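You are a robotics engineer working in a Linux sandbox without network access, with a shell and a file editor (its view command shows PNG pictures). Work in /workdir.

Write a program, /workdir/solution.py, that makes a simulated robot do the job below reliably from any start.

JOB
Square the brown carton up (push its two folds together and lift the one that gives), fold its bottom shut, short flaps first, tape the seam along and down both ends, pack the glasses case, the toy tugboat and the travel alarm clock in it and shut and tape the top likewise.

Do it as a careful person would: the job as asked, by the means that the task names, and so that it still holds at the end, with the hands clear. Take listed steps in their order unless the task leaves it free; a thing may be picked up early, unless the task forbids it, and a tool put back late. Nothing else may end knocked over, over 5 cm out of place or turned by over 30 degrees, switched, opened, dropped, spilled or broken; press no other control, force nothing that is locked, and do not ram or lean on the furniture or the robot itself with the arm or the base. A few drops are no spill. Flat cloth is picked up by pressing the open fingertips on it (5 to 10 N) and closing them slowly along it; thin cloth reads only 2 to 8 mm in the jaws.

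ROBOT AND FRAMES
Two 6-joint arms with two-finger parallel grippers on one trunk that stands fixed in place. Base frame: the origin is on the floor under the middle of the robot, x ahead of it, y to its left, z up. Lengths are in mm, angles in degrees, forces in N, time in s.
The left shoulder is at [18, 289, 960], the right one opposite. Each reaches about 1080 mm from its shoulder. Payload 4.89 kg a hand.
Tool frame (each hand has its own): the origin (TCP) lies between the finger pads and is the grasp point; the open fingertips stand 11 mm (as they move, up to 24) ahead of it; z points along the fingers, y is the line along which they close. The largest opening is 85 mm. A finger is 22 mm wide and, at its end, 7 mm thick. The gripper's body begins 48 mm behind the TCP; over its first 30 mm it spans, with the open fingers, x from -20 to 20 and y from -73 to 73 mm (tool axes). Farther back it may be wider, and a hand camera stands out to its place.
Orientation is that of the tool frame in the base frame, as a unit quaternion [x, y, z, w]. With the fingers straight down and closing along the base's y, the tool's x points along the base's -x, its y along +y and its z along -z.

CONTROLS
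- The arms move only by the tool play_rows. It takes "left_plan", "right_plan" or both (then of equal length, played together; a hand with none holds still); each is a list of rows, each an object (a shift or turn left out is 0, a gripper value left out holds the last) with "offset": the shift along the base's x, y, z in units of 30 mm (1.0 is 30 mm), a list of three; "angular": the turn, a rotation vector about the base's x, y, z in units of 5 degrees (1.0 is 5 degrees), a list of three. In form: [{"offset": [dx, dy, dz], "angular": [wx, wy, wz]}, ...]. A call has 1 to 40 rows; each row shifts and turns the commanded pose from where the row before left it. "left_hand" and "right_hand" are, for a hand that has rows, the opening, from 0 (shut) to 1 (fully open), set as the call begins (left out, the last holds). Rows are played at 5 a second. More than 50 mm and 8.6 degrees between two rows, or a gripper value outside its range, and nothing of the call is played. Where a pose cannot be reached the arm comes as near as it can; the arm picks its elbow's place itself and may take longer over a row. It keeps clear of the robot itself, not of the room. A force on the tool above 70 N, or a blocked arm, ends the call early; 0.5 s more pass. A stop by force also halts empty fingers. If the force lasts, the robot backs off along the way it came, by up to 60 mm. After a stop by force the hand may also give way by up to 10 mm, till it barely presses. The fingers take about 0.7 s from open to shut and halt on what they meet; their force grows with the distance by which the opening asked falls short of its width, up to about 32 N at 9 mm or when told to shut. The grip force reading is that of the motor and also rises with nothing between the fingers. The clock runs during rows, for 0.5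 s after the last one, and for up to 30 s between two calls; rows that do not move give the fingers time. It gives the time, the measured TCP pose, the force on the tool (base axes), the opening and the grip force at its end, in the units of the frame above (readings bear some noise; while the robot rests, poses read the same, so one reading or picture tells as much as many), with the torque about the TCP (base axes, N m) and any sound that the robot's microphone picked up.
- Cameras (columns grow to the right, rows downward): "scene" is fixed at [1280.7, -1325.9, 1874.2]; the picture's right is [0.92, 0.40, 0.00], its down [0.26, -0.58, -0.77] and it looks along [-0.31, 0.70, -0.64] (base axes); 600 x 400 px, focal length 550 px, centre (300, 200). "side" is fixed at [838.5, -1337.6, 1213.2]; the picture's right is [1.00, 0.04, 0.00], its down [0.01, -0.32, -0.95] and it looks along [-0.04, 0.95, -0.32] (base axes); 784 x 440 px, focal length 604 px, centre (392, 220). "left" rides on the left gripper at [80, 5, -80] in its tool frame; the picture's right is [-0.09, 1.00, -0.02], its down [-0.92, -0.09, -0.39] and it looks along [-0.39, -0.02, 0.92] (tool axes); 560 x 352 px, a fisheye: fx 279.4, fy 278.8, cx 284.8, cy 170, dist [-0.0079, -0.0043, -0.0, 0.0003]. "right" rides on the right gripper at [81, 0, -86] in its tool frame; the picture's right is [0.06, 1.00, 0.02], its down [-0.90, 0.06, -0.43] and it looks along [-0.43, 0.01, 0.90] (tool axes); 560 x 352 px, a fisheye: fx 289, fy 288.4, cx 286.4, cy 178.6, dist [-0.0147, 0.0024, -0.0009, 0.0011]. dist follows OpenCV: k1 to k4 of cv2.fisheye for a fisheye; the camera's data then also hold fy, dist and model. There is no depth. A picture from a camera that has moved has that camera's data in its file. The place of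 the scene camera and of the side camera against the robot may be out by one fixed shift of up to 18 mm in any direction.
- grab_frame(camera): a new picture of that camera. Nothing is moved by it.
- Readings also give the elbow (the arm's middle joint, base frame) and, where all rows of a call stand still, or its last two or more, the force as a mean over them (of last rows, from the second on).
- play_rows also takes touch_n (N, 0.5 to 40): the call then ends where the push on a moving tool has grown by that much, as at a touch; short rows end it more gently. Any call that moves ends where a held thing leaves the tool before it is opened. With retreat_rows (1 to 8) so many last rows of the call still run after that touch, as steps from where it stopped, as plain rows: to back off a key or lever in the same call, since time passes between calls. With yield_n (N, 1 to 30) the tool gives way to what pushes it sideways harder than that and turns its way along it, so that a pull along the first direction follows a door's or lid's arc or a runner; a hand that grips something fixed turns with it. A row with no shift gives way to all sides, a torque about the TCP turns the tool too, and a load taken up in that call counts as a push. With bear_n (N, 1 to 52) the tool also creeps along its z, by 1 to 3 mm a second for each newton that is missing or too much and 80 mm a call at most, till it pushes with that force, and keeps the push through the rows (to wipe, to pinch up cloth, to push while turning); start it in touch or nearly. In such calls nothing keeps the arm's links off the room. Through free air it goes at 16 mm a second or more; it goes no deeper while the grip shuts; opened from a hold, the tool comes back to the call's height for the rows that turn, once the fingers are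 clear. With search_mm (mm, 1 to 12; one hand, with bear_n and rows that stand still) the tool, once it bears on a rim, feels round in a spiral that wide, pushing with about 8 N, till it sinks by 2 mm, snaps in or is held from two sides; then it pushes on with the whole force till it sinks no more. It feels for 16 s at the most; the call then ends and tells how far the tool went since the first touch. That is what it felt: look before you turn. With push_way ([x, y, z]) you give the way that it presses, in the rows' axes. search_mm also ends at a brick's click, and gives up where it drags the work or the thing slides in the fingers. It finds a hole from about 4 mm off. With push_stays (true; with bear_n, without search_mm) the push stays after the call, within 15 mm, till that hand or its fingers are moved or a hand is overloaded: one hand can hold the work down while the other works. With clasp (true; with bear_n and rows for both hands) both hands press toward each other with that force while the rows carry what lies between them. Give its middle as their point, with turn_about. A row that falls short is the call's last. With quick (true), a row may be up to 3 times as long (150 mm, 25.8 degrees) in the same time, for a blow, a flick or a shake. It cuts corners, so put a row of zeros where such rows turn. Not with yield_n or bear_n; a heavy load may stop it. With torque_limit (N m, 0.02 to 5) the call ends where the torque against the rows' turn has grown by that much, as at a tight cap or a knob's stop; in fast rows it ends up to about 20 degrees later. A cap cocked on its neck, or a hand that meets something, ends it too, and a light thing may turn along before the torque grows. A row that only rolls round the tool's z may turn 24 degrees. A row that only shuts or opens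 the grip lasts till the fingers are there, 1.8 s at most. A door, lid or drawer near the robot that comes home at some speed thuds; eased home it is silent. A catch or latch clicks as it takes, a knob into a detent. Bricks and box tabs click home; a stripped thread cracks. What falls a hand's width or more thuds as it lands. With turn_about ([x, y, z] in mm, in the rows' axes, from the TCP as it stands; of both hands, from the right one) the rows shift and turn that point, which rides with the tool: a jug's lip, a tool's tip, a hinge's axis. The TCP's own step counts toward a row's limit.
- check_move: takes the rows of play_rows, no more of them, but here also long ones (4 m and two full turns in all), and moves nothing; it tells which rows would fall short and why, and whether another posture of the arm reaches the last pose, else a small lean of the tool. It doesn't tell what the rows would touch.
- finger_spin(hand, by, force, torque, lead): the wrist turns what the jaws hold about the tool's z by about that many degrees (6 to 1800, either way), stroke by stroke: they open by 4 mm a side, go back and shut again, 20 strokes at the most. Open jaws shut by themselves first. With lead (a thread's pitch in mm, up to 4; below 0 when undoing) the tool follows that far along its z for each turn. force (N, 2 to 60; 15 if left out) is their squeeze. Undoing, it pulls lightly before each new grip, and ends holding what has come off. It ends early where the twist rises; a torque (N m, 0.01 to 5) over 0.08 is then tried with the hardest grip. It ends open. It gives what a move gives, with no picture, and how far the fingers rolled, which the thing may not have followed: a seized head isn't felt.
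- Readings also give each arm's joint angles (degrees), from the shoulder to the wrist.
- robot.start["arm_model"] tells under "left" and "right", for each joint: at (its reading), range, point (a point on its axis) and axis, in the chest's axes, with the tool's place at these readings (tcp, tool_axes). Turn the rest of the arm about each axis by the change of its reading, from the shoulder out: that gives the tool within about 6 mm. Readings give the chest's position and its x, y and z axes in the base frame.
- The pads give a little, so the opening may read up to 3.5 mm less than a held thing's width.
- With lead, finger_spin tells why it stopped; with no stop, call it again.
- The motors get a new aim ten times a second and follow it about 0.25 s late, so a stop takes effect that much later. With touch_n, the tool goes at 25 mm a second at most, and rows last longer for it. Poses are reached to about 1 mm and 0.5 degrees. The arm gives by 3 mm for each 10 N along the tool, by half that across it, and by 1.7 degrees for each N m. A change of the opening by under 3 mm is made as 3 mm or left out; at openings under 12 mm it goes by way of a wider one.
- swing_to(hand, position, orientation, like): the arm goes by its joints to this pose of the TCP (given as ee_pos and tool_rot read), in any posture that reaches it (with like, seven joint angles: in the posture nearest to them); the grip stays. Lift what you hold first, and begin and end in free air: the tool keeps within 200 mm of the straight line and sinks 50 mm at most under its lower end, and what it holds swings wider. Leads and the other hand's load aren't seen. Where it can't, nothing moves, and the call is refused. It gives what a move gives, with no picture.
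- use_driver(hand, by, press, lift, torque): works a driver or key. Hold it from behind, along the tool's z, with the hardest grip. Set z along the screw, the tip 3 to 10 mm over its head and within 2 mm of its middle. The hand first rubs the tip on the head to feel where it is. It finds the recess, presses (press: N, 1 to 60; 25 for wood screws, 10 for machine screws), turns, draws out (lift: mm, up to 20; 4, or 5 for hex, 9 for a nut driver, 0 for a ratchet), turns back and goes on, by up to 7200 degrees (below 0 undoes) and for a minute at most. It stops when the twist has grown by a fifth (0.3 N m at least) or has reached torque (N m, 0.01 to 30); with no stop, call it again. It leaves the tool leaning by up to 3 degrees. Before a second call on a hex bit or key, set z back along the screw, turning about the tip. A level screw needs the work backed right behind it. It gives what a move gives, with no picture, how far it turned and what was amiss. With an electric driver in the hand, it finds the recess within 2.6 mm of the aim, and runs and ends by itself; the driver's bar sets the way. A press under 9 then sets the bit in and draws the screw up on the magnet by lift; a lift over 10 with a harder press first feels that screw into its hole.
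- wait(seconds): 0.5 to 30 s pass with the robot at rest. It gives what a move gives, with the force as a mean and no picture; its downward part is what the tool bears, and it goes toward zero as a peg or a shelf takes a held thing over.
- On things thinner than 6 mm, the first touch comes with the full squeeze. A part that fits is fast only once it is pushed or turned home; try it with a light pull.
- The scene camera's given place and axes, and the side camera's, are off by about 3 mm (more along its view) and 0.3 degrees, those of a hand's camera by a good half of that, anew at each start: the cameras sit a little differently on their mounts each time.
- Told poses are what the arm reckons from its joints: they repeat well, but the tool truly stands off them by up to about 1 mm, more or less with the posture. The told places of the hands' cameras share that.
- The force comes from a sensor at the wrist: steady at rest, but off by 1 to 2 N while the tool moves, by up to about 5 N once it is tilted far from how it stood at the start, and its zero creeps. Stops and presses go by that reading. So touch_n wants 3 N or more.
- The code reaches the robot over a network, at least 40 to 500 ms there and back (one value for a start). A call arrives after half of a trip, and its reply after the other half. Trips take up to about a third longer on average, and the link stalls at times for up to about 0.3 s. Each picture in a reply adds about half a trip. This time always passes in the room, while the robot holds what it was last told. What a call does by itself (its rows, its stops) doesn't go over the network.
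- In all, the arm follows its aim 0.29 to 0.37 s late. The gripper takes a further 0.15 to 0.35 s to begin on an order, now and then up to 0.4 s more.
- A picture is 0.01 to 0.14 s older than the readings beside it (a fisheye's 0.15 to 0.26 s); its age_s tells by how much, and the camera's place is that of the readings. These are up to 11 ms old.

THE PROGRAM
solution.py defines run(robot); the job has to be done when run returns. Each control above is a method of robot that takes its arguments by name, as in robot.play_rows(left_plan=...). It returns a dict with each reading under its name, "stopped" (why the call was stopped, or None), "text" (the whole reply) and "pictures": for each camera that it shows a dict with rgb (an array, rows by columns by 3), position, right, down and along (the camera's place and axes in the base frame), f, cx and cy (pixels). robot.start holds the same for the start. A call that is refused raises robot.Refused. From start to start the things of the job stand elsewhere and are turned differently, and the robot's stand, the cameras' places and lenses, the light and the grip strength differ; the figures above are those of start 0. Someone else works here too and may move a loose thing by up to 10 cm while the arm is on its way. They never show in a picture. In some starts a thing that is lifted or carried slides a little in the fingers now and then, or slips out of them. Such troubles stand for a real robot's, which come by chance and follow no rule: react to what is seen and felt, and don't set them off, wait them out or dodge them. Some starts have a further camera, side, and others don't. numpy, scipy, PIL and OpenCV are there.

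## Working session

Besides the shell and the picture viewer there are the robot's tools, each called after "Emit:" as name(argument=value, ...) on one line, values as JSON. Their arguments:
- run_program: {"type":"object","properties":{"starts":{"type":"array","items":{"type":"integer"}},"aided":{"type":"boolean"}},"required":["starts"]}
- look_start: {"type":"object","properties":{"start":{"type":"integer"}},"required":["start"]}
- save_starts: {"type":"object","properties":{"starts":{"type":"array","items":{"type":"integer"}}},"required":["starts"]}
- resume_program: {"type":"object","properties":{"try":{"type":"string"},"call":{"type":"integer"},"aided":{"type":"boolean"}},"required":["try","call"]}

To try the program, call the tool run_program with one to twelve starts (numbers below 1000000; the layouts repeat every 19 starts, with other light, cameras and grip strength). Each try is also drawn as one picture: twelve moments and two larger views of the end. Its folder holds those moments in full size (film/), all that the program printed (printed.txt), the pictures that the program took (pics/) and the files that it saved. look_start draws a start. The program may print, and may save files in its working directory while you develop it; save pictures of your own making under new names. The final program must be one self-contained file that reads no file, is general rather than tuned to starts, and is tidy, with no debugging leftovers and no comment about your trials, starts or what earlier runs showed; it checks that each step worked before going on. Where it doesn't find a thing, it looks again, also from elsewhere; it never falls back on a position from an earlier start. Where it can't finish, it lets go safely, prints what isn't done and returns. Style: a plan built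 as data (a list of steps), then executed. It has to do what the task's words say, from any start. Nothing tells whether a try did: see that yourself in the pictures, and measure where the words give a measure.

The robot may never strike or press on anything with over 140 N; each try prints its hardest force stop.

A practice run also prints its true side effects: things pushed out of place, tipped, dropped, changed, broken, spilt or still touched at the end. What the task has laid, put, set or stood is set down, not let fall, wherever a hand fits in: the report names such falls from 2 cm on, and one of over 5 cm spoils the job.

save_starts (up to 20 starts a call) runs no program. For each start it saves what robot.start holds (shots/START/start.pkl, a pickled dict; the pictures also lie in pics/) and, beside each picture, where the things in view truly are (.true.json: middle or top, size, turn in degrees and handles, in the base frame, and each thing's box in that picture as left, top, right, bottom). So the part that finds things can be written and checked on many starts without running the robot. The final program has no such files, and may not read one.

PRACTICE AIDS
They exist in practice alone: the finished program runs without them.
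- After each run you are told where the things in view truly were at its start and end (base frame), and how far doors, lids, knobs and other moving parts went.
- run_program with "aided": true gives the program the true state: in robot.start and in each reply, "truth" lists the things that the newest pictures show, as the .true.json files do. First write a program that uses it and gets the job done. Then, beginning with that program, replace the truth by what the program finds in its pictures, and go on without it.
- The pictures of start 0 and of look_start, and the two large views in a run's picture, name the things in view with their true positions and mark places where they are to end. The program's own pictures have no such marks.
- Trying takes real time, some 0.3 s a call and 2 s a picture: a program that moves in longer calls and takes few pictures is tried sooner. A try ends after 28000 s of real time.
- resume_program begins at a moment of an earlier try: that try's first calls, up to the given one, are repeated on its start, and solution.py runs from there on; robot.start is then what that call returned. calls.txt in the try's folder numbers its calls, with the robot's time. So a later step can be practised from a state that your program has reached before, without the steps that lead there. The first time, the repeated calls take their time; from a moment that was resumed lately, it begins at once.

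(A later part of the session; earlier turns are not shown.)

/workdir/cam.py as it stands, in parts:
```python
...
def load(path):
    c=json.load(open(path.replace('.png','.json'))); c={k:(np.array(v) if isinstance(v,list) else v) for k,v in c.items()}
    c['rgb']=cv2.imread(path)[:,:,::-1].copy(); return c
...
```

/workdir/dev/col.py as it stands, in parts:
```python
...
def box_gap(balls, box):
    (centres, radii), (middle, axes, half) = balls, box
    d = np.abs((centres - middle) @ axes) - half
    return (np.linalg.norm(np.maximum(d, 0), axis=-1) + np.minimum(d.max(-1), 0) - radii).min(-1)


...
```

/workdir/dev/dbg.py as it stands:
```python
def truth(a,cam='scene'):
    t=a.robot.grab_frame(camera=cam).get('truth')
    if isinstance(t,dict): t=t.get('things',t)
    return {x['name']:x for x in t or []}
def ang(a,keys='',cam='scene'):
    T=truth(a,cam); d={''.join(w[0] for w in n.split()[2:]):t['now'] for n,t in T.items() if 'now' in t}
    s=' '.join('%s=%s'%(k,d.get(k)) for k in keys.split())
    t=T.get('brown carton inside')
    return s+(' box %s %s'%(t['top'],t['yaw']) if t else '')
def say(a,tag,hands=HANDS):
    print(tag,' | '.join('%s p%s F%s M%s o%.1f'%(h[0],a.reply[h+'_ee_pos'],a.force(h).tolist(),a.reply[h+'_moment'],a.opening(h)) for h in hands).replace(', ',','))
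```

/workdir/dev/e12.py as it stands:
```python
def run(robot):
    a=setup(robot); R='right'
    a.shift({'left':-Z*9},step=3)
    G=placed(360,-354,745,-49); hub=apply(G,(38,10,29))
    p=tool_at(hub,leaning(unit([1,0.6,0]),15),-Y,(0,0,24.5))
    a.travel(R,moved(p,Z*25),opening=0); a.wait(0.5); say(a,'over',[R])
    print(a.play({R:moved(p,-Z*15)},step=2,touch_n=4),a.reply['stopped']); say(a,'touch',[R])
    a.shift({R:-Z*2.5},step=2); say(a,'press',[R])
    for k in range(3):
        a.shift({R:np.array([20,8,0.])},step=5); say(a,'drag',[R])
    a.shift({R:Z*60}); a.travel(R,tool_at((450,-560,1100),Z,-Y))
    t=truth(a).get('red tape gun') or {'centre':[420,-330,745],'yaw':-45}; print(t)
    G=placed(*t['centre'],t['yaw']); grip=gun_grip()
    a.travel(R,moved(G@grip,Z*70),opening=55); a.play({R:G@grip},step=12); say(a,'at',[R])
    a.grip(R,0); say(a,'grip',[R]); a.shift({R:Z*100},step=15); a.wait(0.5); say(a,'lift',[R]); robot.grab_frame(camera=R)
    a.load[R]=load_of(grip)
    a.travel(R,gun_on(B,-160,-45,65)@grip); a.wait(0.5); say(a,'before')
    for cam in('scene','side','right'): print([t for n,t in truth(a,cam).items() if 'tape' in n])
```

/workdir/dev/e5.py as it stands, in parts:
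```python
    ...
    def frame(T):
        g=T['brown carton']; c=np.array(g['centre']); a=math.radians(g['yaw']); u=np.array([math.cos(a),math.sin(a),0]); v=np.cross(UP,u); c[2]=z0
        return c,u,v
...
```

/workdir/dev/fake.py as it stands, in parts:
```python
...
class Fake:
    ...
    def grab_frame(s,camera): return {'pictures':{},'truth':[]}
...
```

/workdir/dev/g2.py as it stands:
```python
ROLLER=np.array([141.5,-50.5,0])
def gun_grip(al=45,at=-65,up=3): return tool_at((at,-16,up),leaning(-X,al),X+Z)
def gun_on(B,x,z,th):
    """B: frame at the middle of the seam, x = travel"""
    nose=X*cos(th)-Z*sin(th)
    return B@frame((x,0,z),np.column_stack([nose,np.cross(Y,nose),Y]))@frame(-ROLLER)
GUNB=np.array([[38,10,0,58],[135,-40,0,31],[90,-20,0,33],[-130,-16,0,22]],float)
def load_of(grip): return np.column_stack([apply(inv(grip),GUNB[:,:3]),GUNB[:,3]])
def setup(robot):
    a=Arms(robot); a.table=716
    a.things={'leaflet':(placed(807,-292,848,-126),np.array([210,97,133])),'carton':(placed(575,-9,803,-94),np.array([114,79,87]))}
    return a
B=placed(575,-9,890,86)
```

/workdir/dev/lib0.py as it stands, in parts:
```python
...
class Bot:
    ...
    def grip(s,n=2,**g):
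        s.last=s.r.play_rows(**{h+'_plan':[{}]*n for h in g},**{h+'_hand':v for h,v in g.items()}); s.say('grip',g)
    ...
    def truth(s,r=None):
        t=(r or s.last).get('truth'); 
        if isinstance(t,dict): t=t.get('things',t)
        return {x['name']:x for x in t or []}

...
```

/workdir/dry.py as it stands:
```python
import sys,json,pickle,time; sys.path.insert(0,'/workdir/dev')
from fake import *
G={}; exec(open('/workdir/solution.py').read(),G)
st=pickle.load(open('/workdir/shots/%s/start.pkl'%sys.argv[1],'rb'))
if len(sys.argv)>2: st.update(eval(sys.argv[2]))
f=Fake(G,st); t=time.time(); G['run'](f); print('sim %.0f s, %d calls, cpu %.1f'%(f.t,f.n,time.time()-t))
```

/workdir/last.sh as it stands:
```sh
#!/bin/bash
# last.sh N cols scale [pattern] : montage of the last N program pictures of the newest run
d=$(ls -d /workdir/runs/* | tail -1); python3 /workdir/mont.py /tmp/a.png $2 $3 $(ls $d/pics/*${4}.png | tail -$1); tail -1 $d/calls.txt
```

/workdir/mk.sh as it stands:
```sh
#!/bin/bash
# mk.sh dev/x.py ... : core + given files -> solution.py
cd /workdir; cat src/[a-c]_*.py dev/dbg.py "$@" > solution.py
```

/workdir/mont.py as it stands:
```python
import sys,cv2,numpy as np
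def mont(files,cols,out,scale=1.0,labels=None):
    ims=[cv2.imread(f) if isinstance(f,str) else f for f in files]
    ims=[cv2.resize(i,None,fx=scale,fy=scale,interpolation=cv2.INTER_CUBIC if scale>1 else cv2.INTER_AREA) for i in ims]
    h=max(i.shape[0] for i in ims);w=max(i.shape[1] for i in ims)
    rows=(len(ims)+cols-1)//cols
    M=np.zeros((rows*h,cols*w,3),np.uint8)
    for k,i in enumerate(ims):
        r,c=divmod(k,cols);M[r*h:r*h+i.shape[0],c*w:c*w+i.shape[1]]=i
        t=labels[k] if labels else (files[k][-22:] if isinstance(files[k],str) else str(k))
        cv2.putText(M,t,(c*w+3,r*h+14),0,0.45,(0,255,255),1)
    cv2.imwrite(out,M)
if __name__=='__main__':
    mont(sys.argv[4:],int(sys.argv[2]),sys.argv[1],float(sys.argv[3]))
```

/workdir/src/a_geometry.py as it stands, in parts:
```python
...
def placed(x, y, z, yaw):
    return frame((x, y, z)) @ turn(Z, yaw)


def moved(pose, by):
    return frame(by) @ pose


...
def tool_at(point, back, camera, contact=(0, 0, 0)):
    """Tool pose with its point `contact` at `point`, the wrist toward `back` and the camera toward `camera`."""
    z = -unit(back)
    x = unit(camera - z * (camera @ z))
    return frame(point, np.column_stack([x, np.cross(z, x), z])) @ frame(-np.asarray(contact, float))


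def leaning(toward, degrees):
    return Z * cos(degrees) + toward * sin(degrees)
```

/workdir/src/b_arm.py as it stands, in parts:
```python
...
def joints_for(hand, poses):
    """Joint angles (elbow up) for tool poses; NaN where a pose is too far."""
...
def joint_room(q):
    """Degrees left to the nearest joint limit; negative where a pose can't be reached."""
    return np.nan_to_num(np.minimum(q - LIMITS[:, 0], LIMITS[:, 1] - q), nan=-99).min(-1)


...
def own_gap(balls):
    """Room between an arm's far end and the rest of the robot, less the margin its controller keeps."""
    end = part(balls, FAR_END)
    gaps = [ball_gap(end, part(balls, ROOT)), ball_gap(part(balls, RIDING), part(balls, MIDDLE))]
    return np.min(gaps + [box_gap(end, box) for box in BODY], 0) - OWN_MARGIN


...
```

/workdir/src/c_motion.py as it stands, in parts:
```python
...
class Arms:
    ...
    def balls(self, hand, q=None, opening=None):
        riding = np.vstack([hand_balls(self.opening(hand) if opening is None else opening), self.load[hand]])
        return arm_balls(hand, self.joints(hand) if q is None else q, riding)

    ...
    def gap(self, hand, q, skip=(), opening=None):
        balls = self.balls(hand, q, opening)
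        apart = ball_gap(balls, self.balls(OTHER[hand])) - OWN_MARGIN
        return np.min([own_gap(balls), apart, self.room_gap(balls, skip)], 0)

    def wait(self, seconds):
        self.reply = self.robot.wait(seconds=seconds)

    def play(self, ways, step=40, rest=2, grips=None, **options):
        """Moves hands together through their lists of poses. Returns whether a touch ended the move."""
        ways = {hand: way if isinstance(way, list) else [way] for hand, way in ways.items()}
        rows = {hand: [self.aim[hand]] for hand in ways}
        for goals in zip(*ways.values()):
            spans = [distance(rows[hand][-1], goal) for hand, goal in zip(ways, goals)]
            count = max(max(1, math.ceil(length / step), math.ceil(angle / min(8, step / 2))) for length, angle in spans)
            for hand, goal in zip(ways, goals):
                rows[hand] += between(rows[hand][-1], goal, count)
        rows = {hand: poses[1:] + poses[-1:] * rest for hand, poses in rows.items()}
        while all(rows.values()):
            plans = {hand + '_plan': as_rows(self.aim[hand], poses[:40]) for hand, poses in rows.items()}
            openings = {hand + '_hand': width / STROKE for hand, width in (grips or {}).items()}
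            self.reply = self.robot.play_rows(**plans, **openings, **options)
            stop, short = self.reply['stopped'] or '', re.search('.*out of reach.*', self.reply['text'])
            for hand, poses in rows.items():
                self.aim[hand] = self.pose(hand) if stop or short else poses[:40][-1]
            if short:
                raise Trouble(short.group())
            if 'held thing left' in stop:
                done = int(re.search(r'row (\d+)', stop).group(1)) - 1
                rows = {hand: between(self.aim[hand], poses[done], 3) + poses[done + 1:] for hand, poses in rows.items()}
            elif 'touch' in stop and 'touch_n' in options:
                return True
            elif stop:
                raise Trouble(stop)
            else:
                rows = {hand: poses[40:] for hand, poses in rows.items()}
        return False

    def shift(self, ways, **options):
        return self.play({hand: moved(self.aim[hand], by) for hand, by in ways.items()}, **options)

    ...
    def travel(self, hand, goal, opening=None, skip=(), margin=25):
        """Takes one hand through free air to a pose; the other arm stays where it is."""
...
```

Emit:
resume_program(try="020_start4", call=94, aided=true)

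```text
start 4: the program crashed; ended at 170 s after 5 calls; force stops 0; side effects: lp carton back bottom is still touched; lp carton front bottom is still touched; picture: runs/025_start4/film.png
truly, at the start (base frame, mm): brown carton middle [577.0, -6.0, 718.0], turned -94.0 degrees; glasses case middle [895.0, 138.0, 732.0], turned -50.0 degrees; brown carton inside top [535.0, -3.0, 794.0], turned -94.0 degrees; toy tugboat middle [861.0, 45.0, 738.0], turned 64.0 degrees; travel alarm clock middle [800.0, 132.0, 743.0], turned -133.0 degrees; leaflet middle [807.0, -292.0, 848.0], turned -126.0 degrees; brown carton back top flap middle [652.0, -161.0, 727.0], turned to 0.0 degrees (shut 90.0, open 0.0); brown carton back wall middle [566.0, -155.0, 727.0], turned to 178.0 degrees (shut 90.0, open 0.0); brown carton back bottom flap middle [480.0, -149.0, 727.0], turned to 0.0 degrees (shut 90.0, open 0.0); brown carton front top flap middle [663.0, -12.0, 718.0], turned to 0.0 degrees (shut 90.0, open 0.0); red tape gun middle [358.0, -361.0, 745.0], turned -52.0 degrees; brown carton left top flap middle [661.0, 23.0, 724.0], turned to 0.0 degrees (shut 90.0, open 0.0); brown carton left wall middle [579.0, 29.0, 724.0], turned to 2.0 degrees (shut 90.0, open 0.0); brown carton front bottom flap middle [490.0, 0.0, 718.0], turned to 0.0 degrees (shut 90.0, open 0.0)
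truly, at the end (base frame, mm): brown carton middle [498.0, -4.0, 840.0], turned -94.0 degrees; glasses case middle [895.0, 138.0, 732.0], turned -50.0 degrees; brown carton inside top [575.0, -9.0, 882.0], turned -94.0 degrees; toy tugboat middle [861.0, 45.0, 738.0], turned 64.0 degrees; travel alarm clock middle [800.0, 132.0, 743.0], turned -133.0 degrees; brown carton left bottom flap middle [580.0, 64.0, 884.0], turned to 89.5 degrees (shut 90.0, open 0.0); red tape gun middle [360.0, -354.0, 745.0], turned -49.0 degrees; brown carton back bottom flap middle [614.0, -12.0, 892.0], turned to 84.0 degrees (shut 90.0, open 0.0); brown carton front bottom flap middle [536.0, -7.0, 890.0], turned to 86.2 degrees (shut 90.0, open 0.0); brown carton left wall middle [583.0, 102.0, 840.0], turned to 89.8 degrees (shut 90.0, open 0.0); brown carton back wall middle [652.0, -15.0, 840.0], turned to 90.2 degrees (shut 90.0, open 0.0); brown carton right bottom flap middle [570.0, -83.0, 884.0], turned to 89.4 degrees (shut 90.0, open 0.0); brown carton left top flap middle [583.0, 102.0, 757.0], turned to 0.0 degrees (shut 90.0, open 0.0); brown carton back top flap middle [651.0, -15.0, 753.0], turned to 1.0 degrees (shut 90.0, open 0.0); brown carton front top flap middle [499.0, -4.0, 753.0], turned to 0.8 degrees (shut 90.0, open 0.0); brown carton right wall middle [568.0, -121.0, 840.0], turned to 89.8 degrees (shut 90.0, open 0.0)
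truly, parts that move: brown carton back top flap turns from 90 (shut) to 0 (open) degrees: 0 at the start, -1.6 to 3.9 on the way, 1 at the end; brown carton back wall turns from 90 (shut) to 0 (open) degrees: 178 at the start, 45 to 178 on the way, 90.2 at the end; brown carton back bottom flap turns from 90 (shut) to 0 (open) degrees: 0 at the start, 0 to 89.8 on the way, 84 at the end; brown carton front top flap turns from 90 (shut) to 0 (open) degrees: 0 at the start, -2.4 to 5.4 on the way, 0.8 at the end; brown carton left top flap turns from 90 (shut) to 0 (open) degrees: 0 at the start, 0 to 0 on the way, 0 at the end; brown carton left wall turns from 90 (shut) to 0 (open) degrees: 2 at the start, 2 to 135 on the way, 89.8 at the end; brown carton front bottom flap turns from 90 (shut) to 0 (open) degrees: 0 at the start, -2.3 to 90.3 on the way, 86.2 at the end; brown carton left bottom flap turns from 90 (shut) to 0 (open) degrees: 0 at the start, 0 to 122.9 on the way, 89.5 at the end
over r p[398.7,-372.6,822.3] F[1.46,0.69,-0.4] M[-0.14,0.2,0.0] o0.0
Traceback (most recent call last):
  File "solution.py", line 380, in run
    print(a.play({R:moved(p,-Z*15)},step=2,touch_n=4),a.reply['stopped']); say(a,'touch',[R])
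          ~~~~~~^^^^^^^^^^^^^^^^^^^^^^^^^^^^^^^^^^^^^
  File "solution.py", line 311, in play
    raise Trouble(stop)
<run_path>.Trouble: stopped in row 14 (right hand): the force on the tool changed by as much as was asked; the commanded pose now lies on the row's line, as far along as the tool got
```

```bash
cd /workdir && python3 - <<'E'
s=open('src/c_motion.py').read()
s=s.replace("elif 'touch' in stop and 'touch_n' in options:","elif 'as much as was asked' in stop:")
open('src/c_motion.py','w').write(s)
E
./mk.sh dev/g2.py dev/e12.py; cat dev/fake.py | head -70
```

```text
"""Kinematics-only stand-in for the robot, for dry runs."""
import numpy as np
from scipy.spatial.transform import Rotation
class Fake:
    class Refused(Exception): pass
    def __init__(s,G,state):
        s.G=G; s.start=state; s.t=0; s.n=0
        s.P={h:G['frame'](state[h+'_ee_pos'],Rotation.from_quat(state[h+'_tool_rot']).as_matrix()) for h in('left','right')}
        s.o={h:state[h+'_opening'] for h in s.P}
    def reply(s,text='',stopped=None):
        r={'time':s.t,'text':text,'stopped':stopped,'pictures':{},'truth':[]}
        for h,P in s.P.items():
            r.update({h+'_ee_pos':list(P[:3,3].round(1)),h+'_tool_rot':list(Rotation.from_matrix(P[:3,:3]).as_quat()),h+'_contact_force':[0,0,0],h+'_moment':[0,0,0],h+'_opening':s.o[h],h+'_gripper_force':0,h+'_joint angles':list(np.insert(s.G['joints_for'](h,P),2,0))})
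        return r
    def wait(s,seconds): s.t+=seconds; return s.reply()
    def grab_frame(s,camera): return {'pictures':{},'truth':[]}
    def play_rows(s,**k):
        G=s.G; H=[h for h in s.P if h+'_plan' in k]; s.n+=1
        for h in H:
            if h+'_hand' in k: s.o[h]=85*k[h+'_hand']
        for i in range(len(k[H[0]+'_plan'])):
            q0={h:G['joints_for'](h,s.P[h]) for h in s.P}
            for h in H:
                r=k[h+'_plan'][i]; assert np.linalg.norm(r['offset'])*30<=50 and np.linalg.norm(r['angular'])*5<=8.6
                s.P[h]=G['frame'](s.P[h][:3,3]+30*np.array(r['offset']),Rotation.from_rotvec(5*np.array(r['angular']),degrees=True).as_matrix()@s.P[h][:3,:3])
            q={h:G['joints_for'](h,s.P[h]) for h in s.P}; B={h:G['arm_balls'](h,q[h],G['hand_balls'](s.o[h])) for h in s.P}
            for h in H:
                if G['joint_room'](q[h])<-3 or np.abs(q[h]-q0[h]).max()>45: return s.reply('%s hand out of reach: joints %s -> %s'%(h,q0[h].round(),q[h].round()))
                if G['own_gap'](B[h])<0: return s.reply('%s hand out of reach: body %s'%(h,q[h].round()))
            g=G['ball_gap'](B['left'],B['right'])
            if g<10: print('   [fake] arms gap %.0f'%g)
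            s.t+=0.2
        s.t+=0.7
        return s.reply()
```

Emit:
resume_program(try="020_start4", call=94, aided=true)

```text
start 4: the program crashed; ended at 190 s after 14 calls; force stops 1, the hardest at 73 N; side effects: lp carton back bottom is still touched; lp carton front bottom is still touched; lp gun is still touched; picture: runs/026_start4/film.png
truly, at the start (base frame, mm): brown carton middle [577.0, -6.0, 718.0], turned -94.0 degrees; glasses case middle [895.0, 138.0, 732.0], turned -50.0 degrees; brown carton inside top [535.0, -3.0, 794.0], turned -94.0 degrees; toy tugboat middle [861.0, 45.0, 738.0], turned 64.0 degrees; travel alarm clock middle [800.0, 132.0, 743.0], turned -133.0 degrees; leaflet middle [807.0, -292.0, 848.0], turned -126.0 degrees; brown carton back top flap middle [652.0, -161.0, 727.0], turned to 0.0 degrees (shut 90.0, open 0.0); brown carton back wall middle [566.0, -155.0, 727.0], turned to 178.0 degrees (shut 90.0, open 0.0); brown carton back bottom flap middle [480.0, -149.0, 727.0], turned to 0.0 degrees (shut 90.0, open 0.0); brown carton front top flap middle [663.0, -12.0, 718.0], turned to 0.0 degrees (shut 90.0, open 0.0); red tape gun middle [358.0, -361.0, 745.0], turned -52.0 degrees; brown carton left top flap middle [661.0, 23.0, 724.0], turned to 0.0 degrees (shut 90.0, open 0.0); brown carton left wall middle [579.0, 29.0, 724.0], turned to 2.0 degrees (shut 90.0, open 0.0); brown carton front bottom flap middle [490.0, 0.0, 718.0], turned to 0.0 degrees (shut 90.0, open 0.0)
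truly, at the end (base frame, mm): brown carton middle [500.0, -5.0, 840.0], turned -94.0 degrees; glasses case middle [895.0, 138.0, 732.0], turned -50.0 degrees; brown carton inside top [576.0, -10.0, 882.0], turned -94.0 degrees; toy tugboat middle [861.0, 45.0, 738.0], turned 64.0 degrees; travel alarm clock middle [800.0, 132.0, 743.0], turned -133.0 degrees; brown carton left bottom flap middle [581.0, 64.0, 885.0], turned to 89.2 degrees (shut 90.0, open 0.0); brown carton back bottom flap middle [616.0, -13.0, 896.0], turned to 77.8 degrees (shut 90.0, open 0.0); brown carton front bottom flap middle [537.0, -7.0, 893.0], turned to 82.7 degrees (shut 90.0, open 0.0); red tape gun middle [372.0, -353.0, 745.0], turned -50.0 degrees; brown carton left wall middle [584.0, 102.0, 840.0], turned to 89.8 degrees (shut 90.0, open 0.0); brown carton back wall middle [653.0, -15.0, 840.0], turned to 90.2 degrees (shut 90.0, open 0.0); brown carton right bottom flap middle [571.0, -83.0, 885.0], turned to 89.2 degrees (shut 90.0, open 0.0); brown carton left top flap middle [584.0, 102.0, 757.0], turned to 0.0 degrees (shut 90.0, open 0.0); brown carton back top flap middle [652.0, -15.0, 753.0], turned to 1.9 degrees (shut 90.0, open 0.0); brown carton front top flap middle [500.0, -5.0, 753.0], turned to -0.1 degrees (shut 90.0, open 0.0); brown carton right wall middle [569.0, -121.0, 840.0], turned to 89.8 degrees (shut 90.0, open 0.0)
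truly, parts that move: brown carton back top flap turns from 90 (shut) to 0 (open) degrees: 0 at the start, 0 to 1.9 on the way, 1.9 at the end; brown carton back wall turns from 90 (shut) to 0 (open) degrees: 178 at the start, 90.2 to 178 on the way, 90.2 at the end; brown carton back bottom flap turns from 90 (shut) to 0 (open) degrees: 0 at the start, 0 to 89.9 on the way, 77.8 at the end; brown carton front top flap turns from 90 (shut) to 0 (open) degrees: 0 at the start, -0.1 to 1.3 on the way, -0.1 at the end; brown carton left top flap turns from 90 (shut) to 0 (open) degrees: 0 at the start, 0 to 0 on the way, 0 at the end; brown carton left wall turns from 90 (shut) to 0 (open) degrees: 2 at the start, 2 to 89.8 on the way, 89.8 at the end; brown carton front bottom flap turns from 90 (shut) to 0 (open) degrees: 0 at the start, 0 to 90.3 on the way, 82.7 at the end; brown carton left bottom flap turns from 90 (shut) to 0 (open) degrees: 89.1 at the start, 89.1 to 90 on the way, 89.2 at the end
over r p[398.5,-372.7,822.4] F[1.41,0.69,-0.39] M[-0.16,0.2,0.01] o0.0
True stopped in row 14 (right hand): the force on the tool changed by as much as was asked; the commanded pose now lies on the row's line, as far along as the tool got
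touch r p[398.3,-373.0,799.2] F[1.2,0.4,-0.4] M[-0.09,0.16,0.01] o0.0
press r p[398.8,-372.8,798.8] F[0.37,0.28,5.21] M[-0.03,0.12,0.01] o0.0
drag r p[418.3,-363.7,798.9] F[-1.99,2.41,6.81] M[0.04,0.15,0.01] o0.0
drag r p[438.7,-357.0,796.6] F[0.16,0.29,-0.91] M[-0.08,0.04,0.01] o0.0
drag r p[458.2,-348.9,796.9] F[0.53,0.27,-0.77] M[-0.1,0.06,0.03] o0.0
{'centre': [420, -330, 745], 'yaw': -45}
Traceback (most recent call last):
  File "solution.py", line 387, in run
    a.travel(R,moved(G@grip,Z*70),opening=55); a.play({R:G@grip},step=12); say(a,'at',[R])
                                               ~~~~~~^^^^^^^^^^^^^^^^^^^^
  File "solution.py", line 311, in play
    raise Trouble(stop)
<run_path>.Trouble: stopped in row 7 (right hand): the force on the tool passed its limit at 73 N (the readings are from after the stop); the commanded pose is now the measured one
```

```bash
cd /workdir
cat > dev/e12.py <<'E'
B=placed(575,-9,890,86)
def run(robot):
    a=setup(robot); R='right'
    a.shift({'left':-Z*9},step=3)
    G=placed(360,-354,745,-49); G2=placed(450,-340,745,-50)
    best=None
    for al in range(-40,41,10):
      for cam in (X,-X):
        for at in (-60,-80,-100):
          g=tool_at((at,-16,3),leaning(-X,al),cam)
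          q=joints_for(R,np.array([G@g,moved(G@g,Z*60),G2@g]))
          if joint_room(q).min()<3: continue
          s=min(a.gap(R,q,opening=55).min(),10)+own_gap(a.balls(R,q,55)).min()-abs(al)*0.3
          if best is None or s>best[0]: best=(s,al,cam,at,g)
    print(best[:4]); g=best[-1]
    a.travel(R,moved(G@g,Z*60),opening=55); a.play({R:G@g},step=12); say(a,'at',[R])
    a.grip(R,0); say(a,'grip',[R]); a.shift({R:Z*30},step=10); a.wait(0.5); say(a,'lift',[R])
    a.play({R:[moved(G2@g,Z*30),G2@g]},step=10); a.grip(R,55); a.shift({R:Z*90})
    t=truth(a,R).get('red tape gun') or {'centre':[450,-340,745],'yaw':-50}; print(t)
    G=placed(*t['centre'],t['yaw']); grip=gun_grip()
    a.travel(R,moved(G@grip,Z*70),opening=55); a.play({R:G@grip},step=12); say(a,'at',[R])
    a.grip(R,0); say(a,'grip',[R]); a.shift({R:Z*100},step=15); a.wait(0.5); say(a,'lift',[R]); robot.grab_frame(camera=R)
    a.load[R]=load_of(grip)
    a.travel(R,gun_on(B,-160,-45,65)@grip); a.wait(0.5); say(a,'before')
    for cam in('scene','side','right'): print([t for n,t in truth(a,cam).items() if 'tape' in n])
E
./mk.sh dev/g2.py dev/e12.py; cat /tmp/st.txt; tail -3 runs/020_start4/calls.txt; tail -3 runs/020_start4/printed.txt
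```

```text
{'left_ee_pos': [583.0, 52.0, 910.0], 'left_tool_rot': [0.7150682497936267, 0.6668119305506108, -0.15347845128597726, 0.143120971221218], 'right_ee_pos': [625.0, -235.0, 1000.0], 'right_tool_rot': [0.9908408999522051, -0.03460092667022685, -0.1304466791904508, -0.004555298414973701]}92 156.1 s play_rows
93 156.2 s grab_frame
94 156.3 s grab_frame
0 [ 0.  -2.4 13.5] lbf=89.0 rbf=88.9 bbf=74.1 fbf=78.2
-2 [ 0.4 -2.6 13.3] lbf=89.1 rbf=89.0 bbf=76.7 fbf=80.4
     bbf=77 btf=1 bw=90 fbf=80 ftf=1 lbf=89 ltf=0 lw=90 rbf=89 rtf=-0 rw=90 [[498.0, -4.0, 840.0], -94.0, 90]
```

```bash
cd /workdir && cp /tmp/st.txt dev/st020.txt; python3 dry.py 4 "$(cat dev/st020.txt)" 2>&1 | tail -12 | cut -c1-200
```

```text
at r p[np.float64(308.6),np.float64(-319.2),np.float64(748.0)] F[0.0,0.0,0.0] M[0,0,0] o55.0
grip r p[np.float64(308.6),np.float64(-319.2),np.float64(748.0)] F[0.0,0.0,0.0] M[0,0,0] o0.0
lift r p[np.float64(308.6),np.float64(-319.2),np.float64(778.0)] F[0.0,0.0,0.0] M[0,0,0] o0.0
{'centre': [450, -340, 745], 'yaw': -50}
at r p[np.float64(396.0),np.float64(-300.5),np.float64(748.0)] F[0.0,0.0,0.0] M[0,0,0] o55.0
grip r p[np.float64(396.0),np.float64(-300.5),np.float64(748.0)] F[0.0,0.0,0.0] M[0,0,0] o0.0
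lift r p[np.float64(396.0),np.float64(-300.5),np.float64(848.0)] F[0.0,0.0,0.0] M[0,0,0] o0.0
before l p[np.float64(583.0),np.float64(52.0),np.float64(901.0)] F[0.0,0.0,0.0] M[0,0,0] o85.1 | r p[np.float64(552.6),np.float64(-286.7),np.float64(1017.6)] F[0.0,0.0,0.0] M[0,0,0] o0.0
[]
[]
[]
sim 44 s, 13 calls, cpu 0.4
```

Emit:
resume_program(try="020_start4", call=94, aided=true)

```text
start 4: the program crashed; ended at 166 s after 4 calls; force stops 1, the hardest at 70 N; side effects: lp carton back bottom is still touched; lp carton front bottom is still touched; picture: runs/027_start4/film.png
truly, at the start (base frame, mm): brown carton middle [577.0, -6.0, 718.0], turned -94.0 degrees; glasses case middle [895.0, 138.0, 732.0], turned -50.0 degrees; brown carton inside top [535.0, -3.0, 794.0], turned -94.0 degrees; toy tugboat middle [861.0, 45.0, 738.0], turned 64.0 degrees; travel alarm clock middle [800.0, 132.0, 743.0], turned -133.0 degrees; leaflet middle [807.0, -292.0, 848.0], turned -126.0 degrees; brown carton back top flap middle [652.0, -161.0, 727.0], turned to 0.0 degrees (shut 90.0, open 0.0); brown carton back wall middle [566.0, -155.0, 727.0], turned to 178.0 degrees (shut 90.0, open 0.0); brown carton back bottom flap middle [480.0, -149.0, 727.0], turned to 0.0 degrees (shut 90.0, open 0.0); brown carton front top flap middle [663.0, -12.0, 718.0], turned to 0.0 degrees (shut 90.0, open 0.0); red tape gun middle [358.0, -361.0, 745.0], turned -52.0 degrees; brown carton left top flap middle [661.0, 23.0, 724.0], turned to 0.0 degrees (shut 90.0, open 0.0); brown carton left wall middle [579.0, 29.0, 724.0], turned to 2.0 degrees (shut 90.0, open 0.0); brown carton front bottom flap middle [490.0, 0.0, 718.0], turned to 0.0 degrees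 (shut 90.0, open 0.0)
truly, at the end (base frame, mm): brown carton middle [499.0, -4.0, 840.0], turned -94.0 degrees; glasses case middle [895.0, 138.0, 732.0], turned -50.0 degrees; brown carton inside top [575.0, -10.0, 882.0], turned -94.0 degrees; toy tugboat middle [861.0, 45.0, 738.0], turned 64.0 degrees; travel alarm clock middle [800.0, 132.0, 743.0], turned -133.0 degrees; brown carton left bottom flap middle [580.0, 64.0, 884.0], turned to 89.4 degrees (shut 90.0, open 0.0); brown carton back bottom flap middle [614.0, -12.0, 892.0], turned to 83.5 degrees (shut 90.0, open 0.0); brown carton front bottom flap middle [537.0, -7.0, 891.0], turned to 86.0 degrees (shut 90.0, open 0.0); brown carton left wall middle [583.0, 102.0, 840.0], turned to 89.8 degrees (shut 90.0, open 0.0); red tape gun middle [360.0, -354.0, 745.0], turned -49.0 degrees; brown carton back wall middle [652.0, -15.0, 840.0], turned to 90.2 degrees (shut 90.0, open 0.0); brown carton right bottom flap middle [570.0, -83.0, 884.0], turned to 89.4 degrees (shut 90.0, open 0.0); brown carton left top flap middle [583.0, 102.0, 757.0], turned to 0.0 degrees (shut 90.0, open 0.0); brown carton back top flap middle [651.0, -15.0, 753.0], turned to 1.1 degrees (shut 90.0, open 0.0); brown carton front top flap middle [499.0, -5.0, 753.0], turned to 0.7 degrees (shut 90.0, open 0.0); brown carton right wall middle [568.0, -121.0, 840.0], turned to 89.8 degrees (shut 90.0, open 0.0)
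truly, parts that move: brown carton back top flap turns from 90 (shut) to 0 (open) degrees: 0 at the start, 0 to 1.1 on the way, 1.1 at the end; brown carton back wall turns from 90 (shut) to 0 (open) degrees: 178 at the start, 90.2 to 178 on the way, 90.2 at the end; brown carton back bottom flap turns from 90 (shut) to 0 (open) degrees: 0 at the start, 0 to 90 on the way, 83.5 at the end; brown carton front top flap turns from 90 (shut) to 0 (open) degrees: 0 at the start, 0 to 1.3 on the way, 0.7 at the end; brown carton left top flap turns from 90 (shut) to 0 (open) degrees: 0 at the start, 0 to 0 on the way, 0 at the end; brown carton left wall turns from 90 (shut) to 0 (open) degrees: 2 at the start, 2 to 89.8 on the way, 89.8 at the end; brown carton front bottom flap turns from 90 (shut) to 0 (open) degrees: 0 at the start, 0 to 90.3 on the way, 86 at the end; brown carton left bottom flap turns from 90 (shut) to 0 (open) degrees: 89.1 at the start, 89.1 to 90 on the way, 89.4 at the end
(np.float64(76.34933814645248), -40, array([1., 0., 0.]), -60)
Traceback (most recent call last):
  File "solution.py", line 389, in run
    a.travel(R,moved(G@g,Z*60),opening=55); a.play({R:G@g},step=12); say(a,'at',[R])
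                                            ~~~~~~^^^^^^^^^^^^^^^^^
  File "solution.py", line 311, in play
    raise Trouble(stop)
<run_path>.Trouble: stopped in row 6 (right hand): the force on the tool passed its limit at 70 N (the readings are from after the stop); the commanded pose is now the measured one
```

```bash
cd /workdir && ./last.sh 4 2 1.0
```

```text
98 166.2 s play_rows
```

View /tmp/a.png

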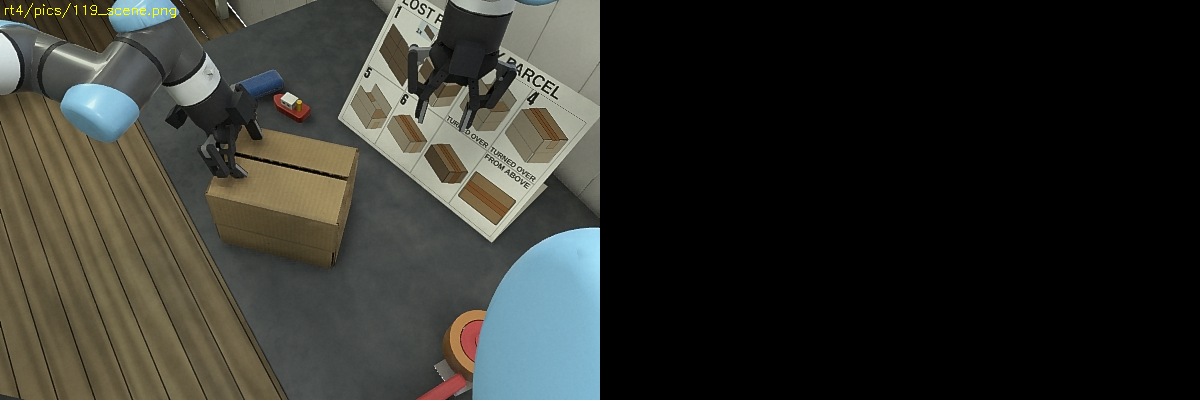

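```bash
cd /workdir && python3 - <<'E'
s=open('dev/e12.py').read()
s=s.replace("          if joint_room(q).min()<3: continue\n","          if joint_room(q).min()<3: continue\n          if box_gap(a.balls(R,q[0],55),(G@frame((60,0,0)),np.array([75,62,29])))<6: continue\n")
open('dev/e12.py','w').write(s)
E
./mk.sh dev/g2.py dev/e12.py; python3 dry.py 4 "$(cat dev/st020.txt)" 2>&1 | cut -c1-200 | head -3
```

```text
(np.float64(61.00533558247906), -30, array([-1., -0., -0.]), -60)
at r p[np.float64(308.6),np.float64(-319.2),np.float64(748.0)] F[0.0,0.0,0.0] M[0,0,0] o55.0
grip r p[np.float64(308.6),np.float64(-319.2),np.float64(748.0)] F[0.0,0.0,0.0] M[0,0,0] o0.0
```

Emit:
resume_program(try="020_start4", call=94, aided=true)

```text
start 4: the program crashed; ended at 197 s after 14 calls; force stops 1, the hardest at 84 N; side effects: lp carton back bottom is still touched; lp carton front bottom is still touched; lp gun is still touched; picture: runs/028_start4/film.png
truly, at the start (base frame, mm): brown carton middle [577.0, -6.0, 718.0], turned -94.0 degrees; glasses case middle [895.0, 138.0, 732.0], turned -50.0 degrees; brown carton inside top [535.0, -3.0, 794.0], turned -94.0 degrees; toy tugboat middle [861.0, 45.0, 738.0], turned 64.0 degrees; travel alarm clock middle [800.0, 132.0, 743.0], turned -133.0 degrees; leaflet middle [807.0, -292.0, 848.0], turned -126.0 degrees; brown carton back top flap middle [652.0, -161.0, 727.0], turned to 0.0 degrees (shut 90.0, open 0.0); brown carton back wall middle [566.0, -155.0, 727.0], turned to 178.0 degrees (shut 90.0, open 0.0); brown carton back bottom flap middle [480.0, -149.0, 727.0], turned to 0.0 degrees (shut 90.0, open 0.0); brown carton front top flap middle [663.0, -12.0, 718.0], turned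 to 0.0 degrees (shut 90.0, open 0.0); red tape gun middle [358.0, -361.0, 745.0], turned -52.0 degrees; brown carton left top flap middle [661.0, 23.0, 724.0], turned to 0.0 degrees (shut 90.0, open 0.0); brown carton left wall middle [579.0, 29.0, 724.0], turned to 2.0 degrees (shut 90.0, open 0.0); brown carton front bottom flap middle [490.0, 0.0, 718.0], turned to 0.0 degrees (shut 90.0, open 0.0)
truly, at the end (base frame, mm): brown carton middle [499.0, -4.0, 840.0], turned -94.0 degrees; glasses case middle [895.0, 138.0, 732.0], turned -50.0 degrees; brown carton inside top [576.0, -9.0, 882.0], turned -94.0 degrees; toy tugboat middle [861.0, 45.0, 738.0], turned 64.0 degrees; travel alarm clock middle [800.0, 132.0, 743.0], turned -133.0 degrees; brown carton left bottom flap middle [581.0, 64.0, 884.0], turned to 89.5 degrees (shut 90.0, open 0.0); brown carton back bottom flap middle [615.0, -12.0, 891.0], turned to 84.7 degrees (shut 90.0, open 0.0); brown carton front bottom flap middle [537.0, -7.0, 890.0], turned to 87.0 degrees (shut 90.0, open 0.0); brown carton left wall middle [583.0, 102.0, 840.0], turned to 89.8 degrees (shut 90.0, open 0.0); red tape gun middle [467.0, -267.0, 749.0], turned 26.0 degrees; brown carton back wall middle [653.0, -15.0, 840.0], turned to 90.2 degrees (shut 90.0, open 0.0); brown carton right bottom flap middle [571.0, -83.0, 884.0], turned to 89.5 degrees (shut 90.0, open 0.0); brown carton left top flap middle [583.0, 102.0, 757.0], turned to 0.0 degrees (shut 90.0, open 0.0); brown carton back top flap middle [652.0, -15.0, 753.0], turned to 1.6 degrees (shut 90.0, open 0.0); brown carton front top flap middle [499.0, -4.0, 753.0], turned to 0.2 degrees (shut 90.0, open 0.0); brown carton right wall middle [569.0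, -121.0, 840.0], turned to 89.8 degrees (shut 90.0, open 0.0)
truly, parts that move: brown carton back top flap turns from 90 (shut) to 0 (open) degrees: 0 at the start, 0 to 1.7 on the way, 1.6 at the end; brown carton back wall turns from 90 (shut) to 0 (open) degrees: 178 at the start, 90.2 to 178 on the way, 90.2 at the end; brown carton back bottom flap turns from 90 (shut) to 0 (open) degrees: 0 at the start, 0 to 90.3 on the way, 84.7 at the end; brown carton front top flap turns from 90 (shut) to 0 (open) degrees: 0 at the start, 0 to 1.3 on the way, 0.2 at the end; brown carton left top flap turns from 90 (shut) to 0 (open) degrees: 0 at the start, 0 to 0 on the way, 0 at the end; brown carton left wall turns from 90 (shut) to 0 (open) degrees: 2 at the start, 2 to 89.8 on the way, 89.8 at the end; brown carton front bottom flap turns from 90 (shut) to 0 (open) degrees: 0 at the start, 0 to 90.3 on the way, 87 at the end; brown carton left bottom flap turns from 90 (shut) to 0 (open) degrees: 89.1 at the start, 89.1 to 90 on the way, 89.5 at the end
(np.float64(61.00533558247906), -30, array([-1., -0., -0.]), -60)
at r p[308.2,-319.2,748.0] F[-0.93,1.5,0.48] M[-0.22,-0.15,0.01] o54.7
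grip r p[308.4,-319.2,748.2] F[-1.46,1.36,1.26] M[-0.14,0.0,0.04] o22.0
lift r p[307.9,-318.7,778.3] F[-0.89,1.46,-3.99] M[0.03,0.2,0.02] o22.0
{'name': 'red tape gun', 'centre': [451.0, -339.0, 745.0], 'size': [307.0, 125.0, 58.0], 'yaw': -50.0, 'tilt': 0, 'foot_top_z': [716.0, 774.0], 'handles': [[378.0, -279.0, 745.0]]}
Traceback (most recent call last):
  File "solution.py", line 395, in run
    a.travel(R,moved(G@grip,Z*70),opening=55); a.play({R:G@grip},step=12); say(a,'at',[R])
                                               ~~~~~~^^^^^^^^^^^^^^^^^^^^
  File "solution.py", line 311, in play
    raise Trouble(stop)
<run_path>.Trouble: stopped in row 8 (right hand): the force on the tool passed its limit at 84 N (the readings are from after the stop); the commanded pose is now the measured one
```

```bash
cd /workdir && ./last.sh 4 2 1.0
```

```text
108 196.8 s play_rows
```

View /tmp/a.png

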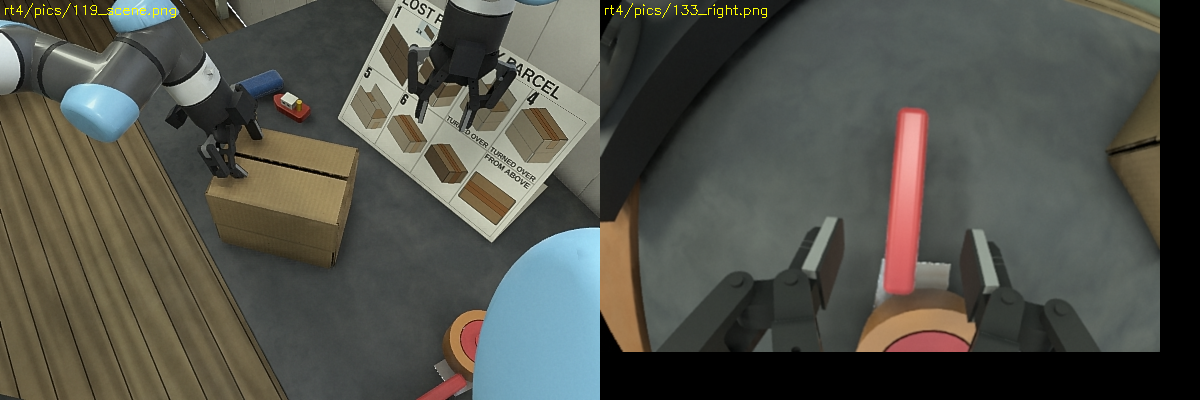

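```bash
cd /workdir
python3 - <<'E'
s=open('dev/e12.py').read()
s=s.replace("grip=gun_grip()\n","grip=gun_grip(); a.things['gun']=(G,np.array([154,63,29]))\n")
s=s.replace("    a.load[R]=load_of(grip)\n","    a.load[R]=load_of(grip); del a.things['gun']\n")
open('dev/e12.py','w').write(s)
E
./mk.sh dev/g2.py dev/e12.py; python3 dry.py 4 "$(cat dev/st020.txt)" 2>&1 | cut -c1-200 | tail -1
```

```text
sim 55 s, 15 calls, cpu 0.4
```

Emit:
resume_program(try="020_start4", call=94, aided=true)

```text
start 4: the program ran to its end; ended at 216 s after 24 calls; force stops 0; side effects: lp carton back bottom is still touched; lp carton front bottom is still touched; lp gun is still touched; picture: runs/029_start4/film.png
truly, at the start (base frame, mm): brown carton middle [577.0, -6.0, 718.0], turned -94.0 degrees; glasses case middle [895.0, 138.0, 732.0], turned -50.0 degrees; brown carton inside top [535.0, -3.0, 794.0], turned -94.0 degrees; toy tugboat middle [861.0, 45.0, 738.0], turned 64.0 degrees; travel alarm clock middle [800.0, 132.0, 743.0], turned -133.0 degrees; leaflet middle [807.0, -292.0, 848.0], turned -126.0 degrees; brown carton back top flap middle [652.0, -161.0, 727.0], turned to 0.0 degrees (shut 90.0, open 0.0); brown carton back wall middle [566.0, -155.0, 727.0], turned to 178.0 degrees (shut 90.0, open 0.0); brown carton back bottom flap middle [480.0, -149.0, 727.0], turned to 0.0 degrees (shut 90.0, open 0.0); brown carton front top flap middle [663.0, -12.0, 718.0], turned to 0.0 degrees (shut 90.0, open 0.0); red tape gun middle [358.0, -361.0, 745.0], turned -52.0 degrees; brown carton left top flap middle [661.0, 23.0, 724.0], turned to 0.0 degrees (shut 90.0, open 0.0); brown carton left wall middle [579.0, 29.0, 724.0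], turned to 2.0 degrees (shut 90.0, open 0.0); brown carton front bottom flap middle [490.0, 0.0, 718.0], turned to 0.0 degrees (shut 90.0, open 0.0)
truly, at the end (base frame, mm): brown carton middle [498.0, -4.0, 840.0], turned -94.0 degrees; glasses case middle [895.0, 138.0, 732.0], turned -50.0 degrees; brown carton inside top [575.0, -9.0, 882.0], turned -94.0 degrees; toy tugboat middle [861.0, 45.0, 738.0], turned 64.0 degrees; travel alarm clock middle [800.0, 132.0, 743.0], turned -133.0 degrees; brown carton left bottom flap middle [580.0, 64.0, 884.0], turned to 90.0 degrees (shut 90.0, open 0.0); brown carton back bottom flap middle [614.0, -12.0, 888.0], turned to 90.3 degrees (shut 90.0, open 0.0); brown carton front bottom flap middle [537.0, -7.0, 888.0], turned to 90.3 degrees (shut 90.0, open 0.0); brown carton left wall middle [583.0, 102.0, 840.0], turned to 89.8 degrees (shut 90.0, open 0.0); red tape gun middle [557.0, -275.0, 951.0], turned 87.0 degrees; brown carton back wall middle [652.0, -15.0, 840.0], turned to 90.2 degrees (shut 90.0, open 0.0); brown carton right bottom flap middle [570.0, -83.0, 884.0], turned to 90.0 degrees (shut 90.0, open 0.0); brown carton left top flap middle [583.0, 102.0, 757.0], turned to 0.0 degrees (shut 90.0, open 0.0); brown carton front top flap middle [499.0, -4.0, 753.0], turned to 0.8 degrees (shut 90.0, open 0.0); brown carton right wall middle [568.0, -121.0, 840.0], turned to 89.8 degrees (shut 90.0, open 0.0); brown carton right top flap middle [568.0, -121.0, 757.0], turned to -0.0 degrees (shut 90.0, open 0.0)
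truly, parts that move: brown carton back top flap turns from 90 (shut) to 0 (open) degrees: 0 at the start, 0 to 1 on the way, 1 at the end; brown carton back wall turns from 90 (shut) to 0 (open) degrees: 178 at the start, 90.2 to 178 on the way, 90.2 at the end; brown carton back bottom flap turns from 90 (shut) to 0 (open) degrees: 0 at the start, 0 to 90.3 on the way, 90.3 at the end; brown carton front top flap turns from 90 (shut) to 0 (open) degrees: 0 at the start, 0 to 1.3 on the way, 0.8 at the end; brown carton left top flap turns from 90 (shut) to 0 (open) degrees: 0 at the start, 0 to 0 on the way, 0 at the end; brown carton left wall turns from 90 (shut) to 0 (open) degrees: 2 at the start, 2 to 89.8 on the way, 89.8 at the end; brown carton front bottom flap turns from 90 (shut) to 0 (open) degrees: 0 at the start, 0 to 90.3 on the way, 90.3 at the end; brown carton left bottom flap turns from 90 (shut) to 0 (open) degrees: 89.1 at the start, 89.1 to 90 on the way, 90 at the end
(np.float64(61.00533558247906), -30, array([-1., -0., -0.]), -60)
at r p[308.2,-319.2,748.0] F[-0.93,1.5,0.48] M[-0.22,-0.15,0.01] o54.7
grip r p[308.4,-319.2,748.2] F[-1.46,1.36,1.26] M[-0.14,0.0,0.04] o22.0
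lift r p[307.9,-318.7,778.3] F[-0.89,1.46,-3.99] M[0.03,0.2,0.02] o22.0
{'name': 'red tape gun', 'centre': [451.0, -339.0, 745.0], 'size': [307.0, 125.0, 58.0], 'yaw': -50.0, 'tilt': 0, 'foot_top_z': [716.0, 774.0], 'handles': [[378.0, -279.0, 745.0]]}
at r p[397.4,-299.4,747.8] F[-0.9,-2.75,-1.2] M[0.21,-0.18,0.3] o55.6
grip r p[396.9,-299.6,747.9] F[-1.3,-2.9,-0.99] M[0.3,-0.12,0.3] o22.0
lift r p[397.2,-299.1,848.0] F[-1.2,-2.72,-6.37] M[0.32,0.06,0.27] o22.0
before l p[583.0,52.3,900.6] F[-1.11,-0.95,15.47] M[-0.02,-0.07,0.07] o87.7 | r p[553.4,-286.3,1018.0] F[-5.65,-1.96,-3.74] M[0.12,-0.44,0.01] o22.0
[{'name': 'red tape gun', 'centre': [557.0, -275.0, 951.0], 'size': [307.0, 125.0, 58.0], 'yaw': 87.0, 'tilt': 90, 'foot_top_z': [785.0, 1117.0], 'handles': [[556.0, -299.0, 1043.0]]}]
[{'name': 'red tape gun', 'centre': [557.0, -275.0, 951.0], 'size': [307.0, 125.0, 58.0], 'yaw': 87.0, 'tilt': 90, 'foot_top_z': [785.0, 1117.0], 'handles': [[556.0, -299.0, 1043.0]]}]
[{'name': 'red tape gun', 'centre': [557.0, -275.0, 951.0], 'size': [307.0, 125.0, 58.0], 'yaw': 87.0, 'tilt': 90, 'foot_top_z': [785.0, 1117.0], 'handles': [[556.0, -299.0, 1043.0]]}]
```

```bash
cd /workdir && ./last.sh 4 2 1.0
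```

```text
118 215.4 s grab_frame
```

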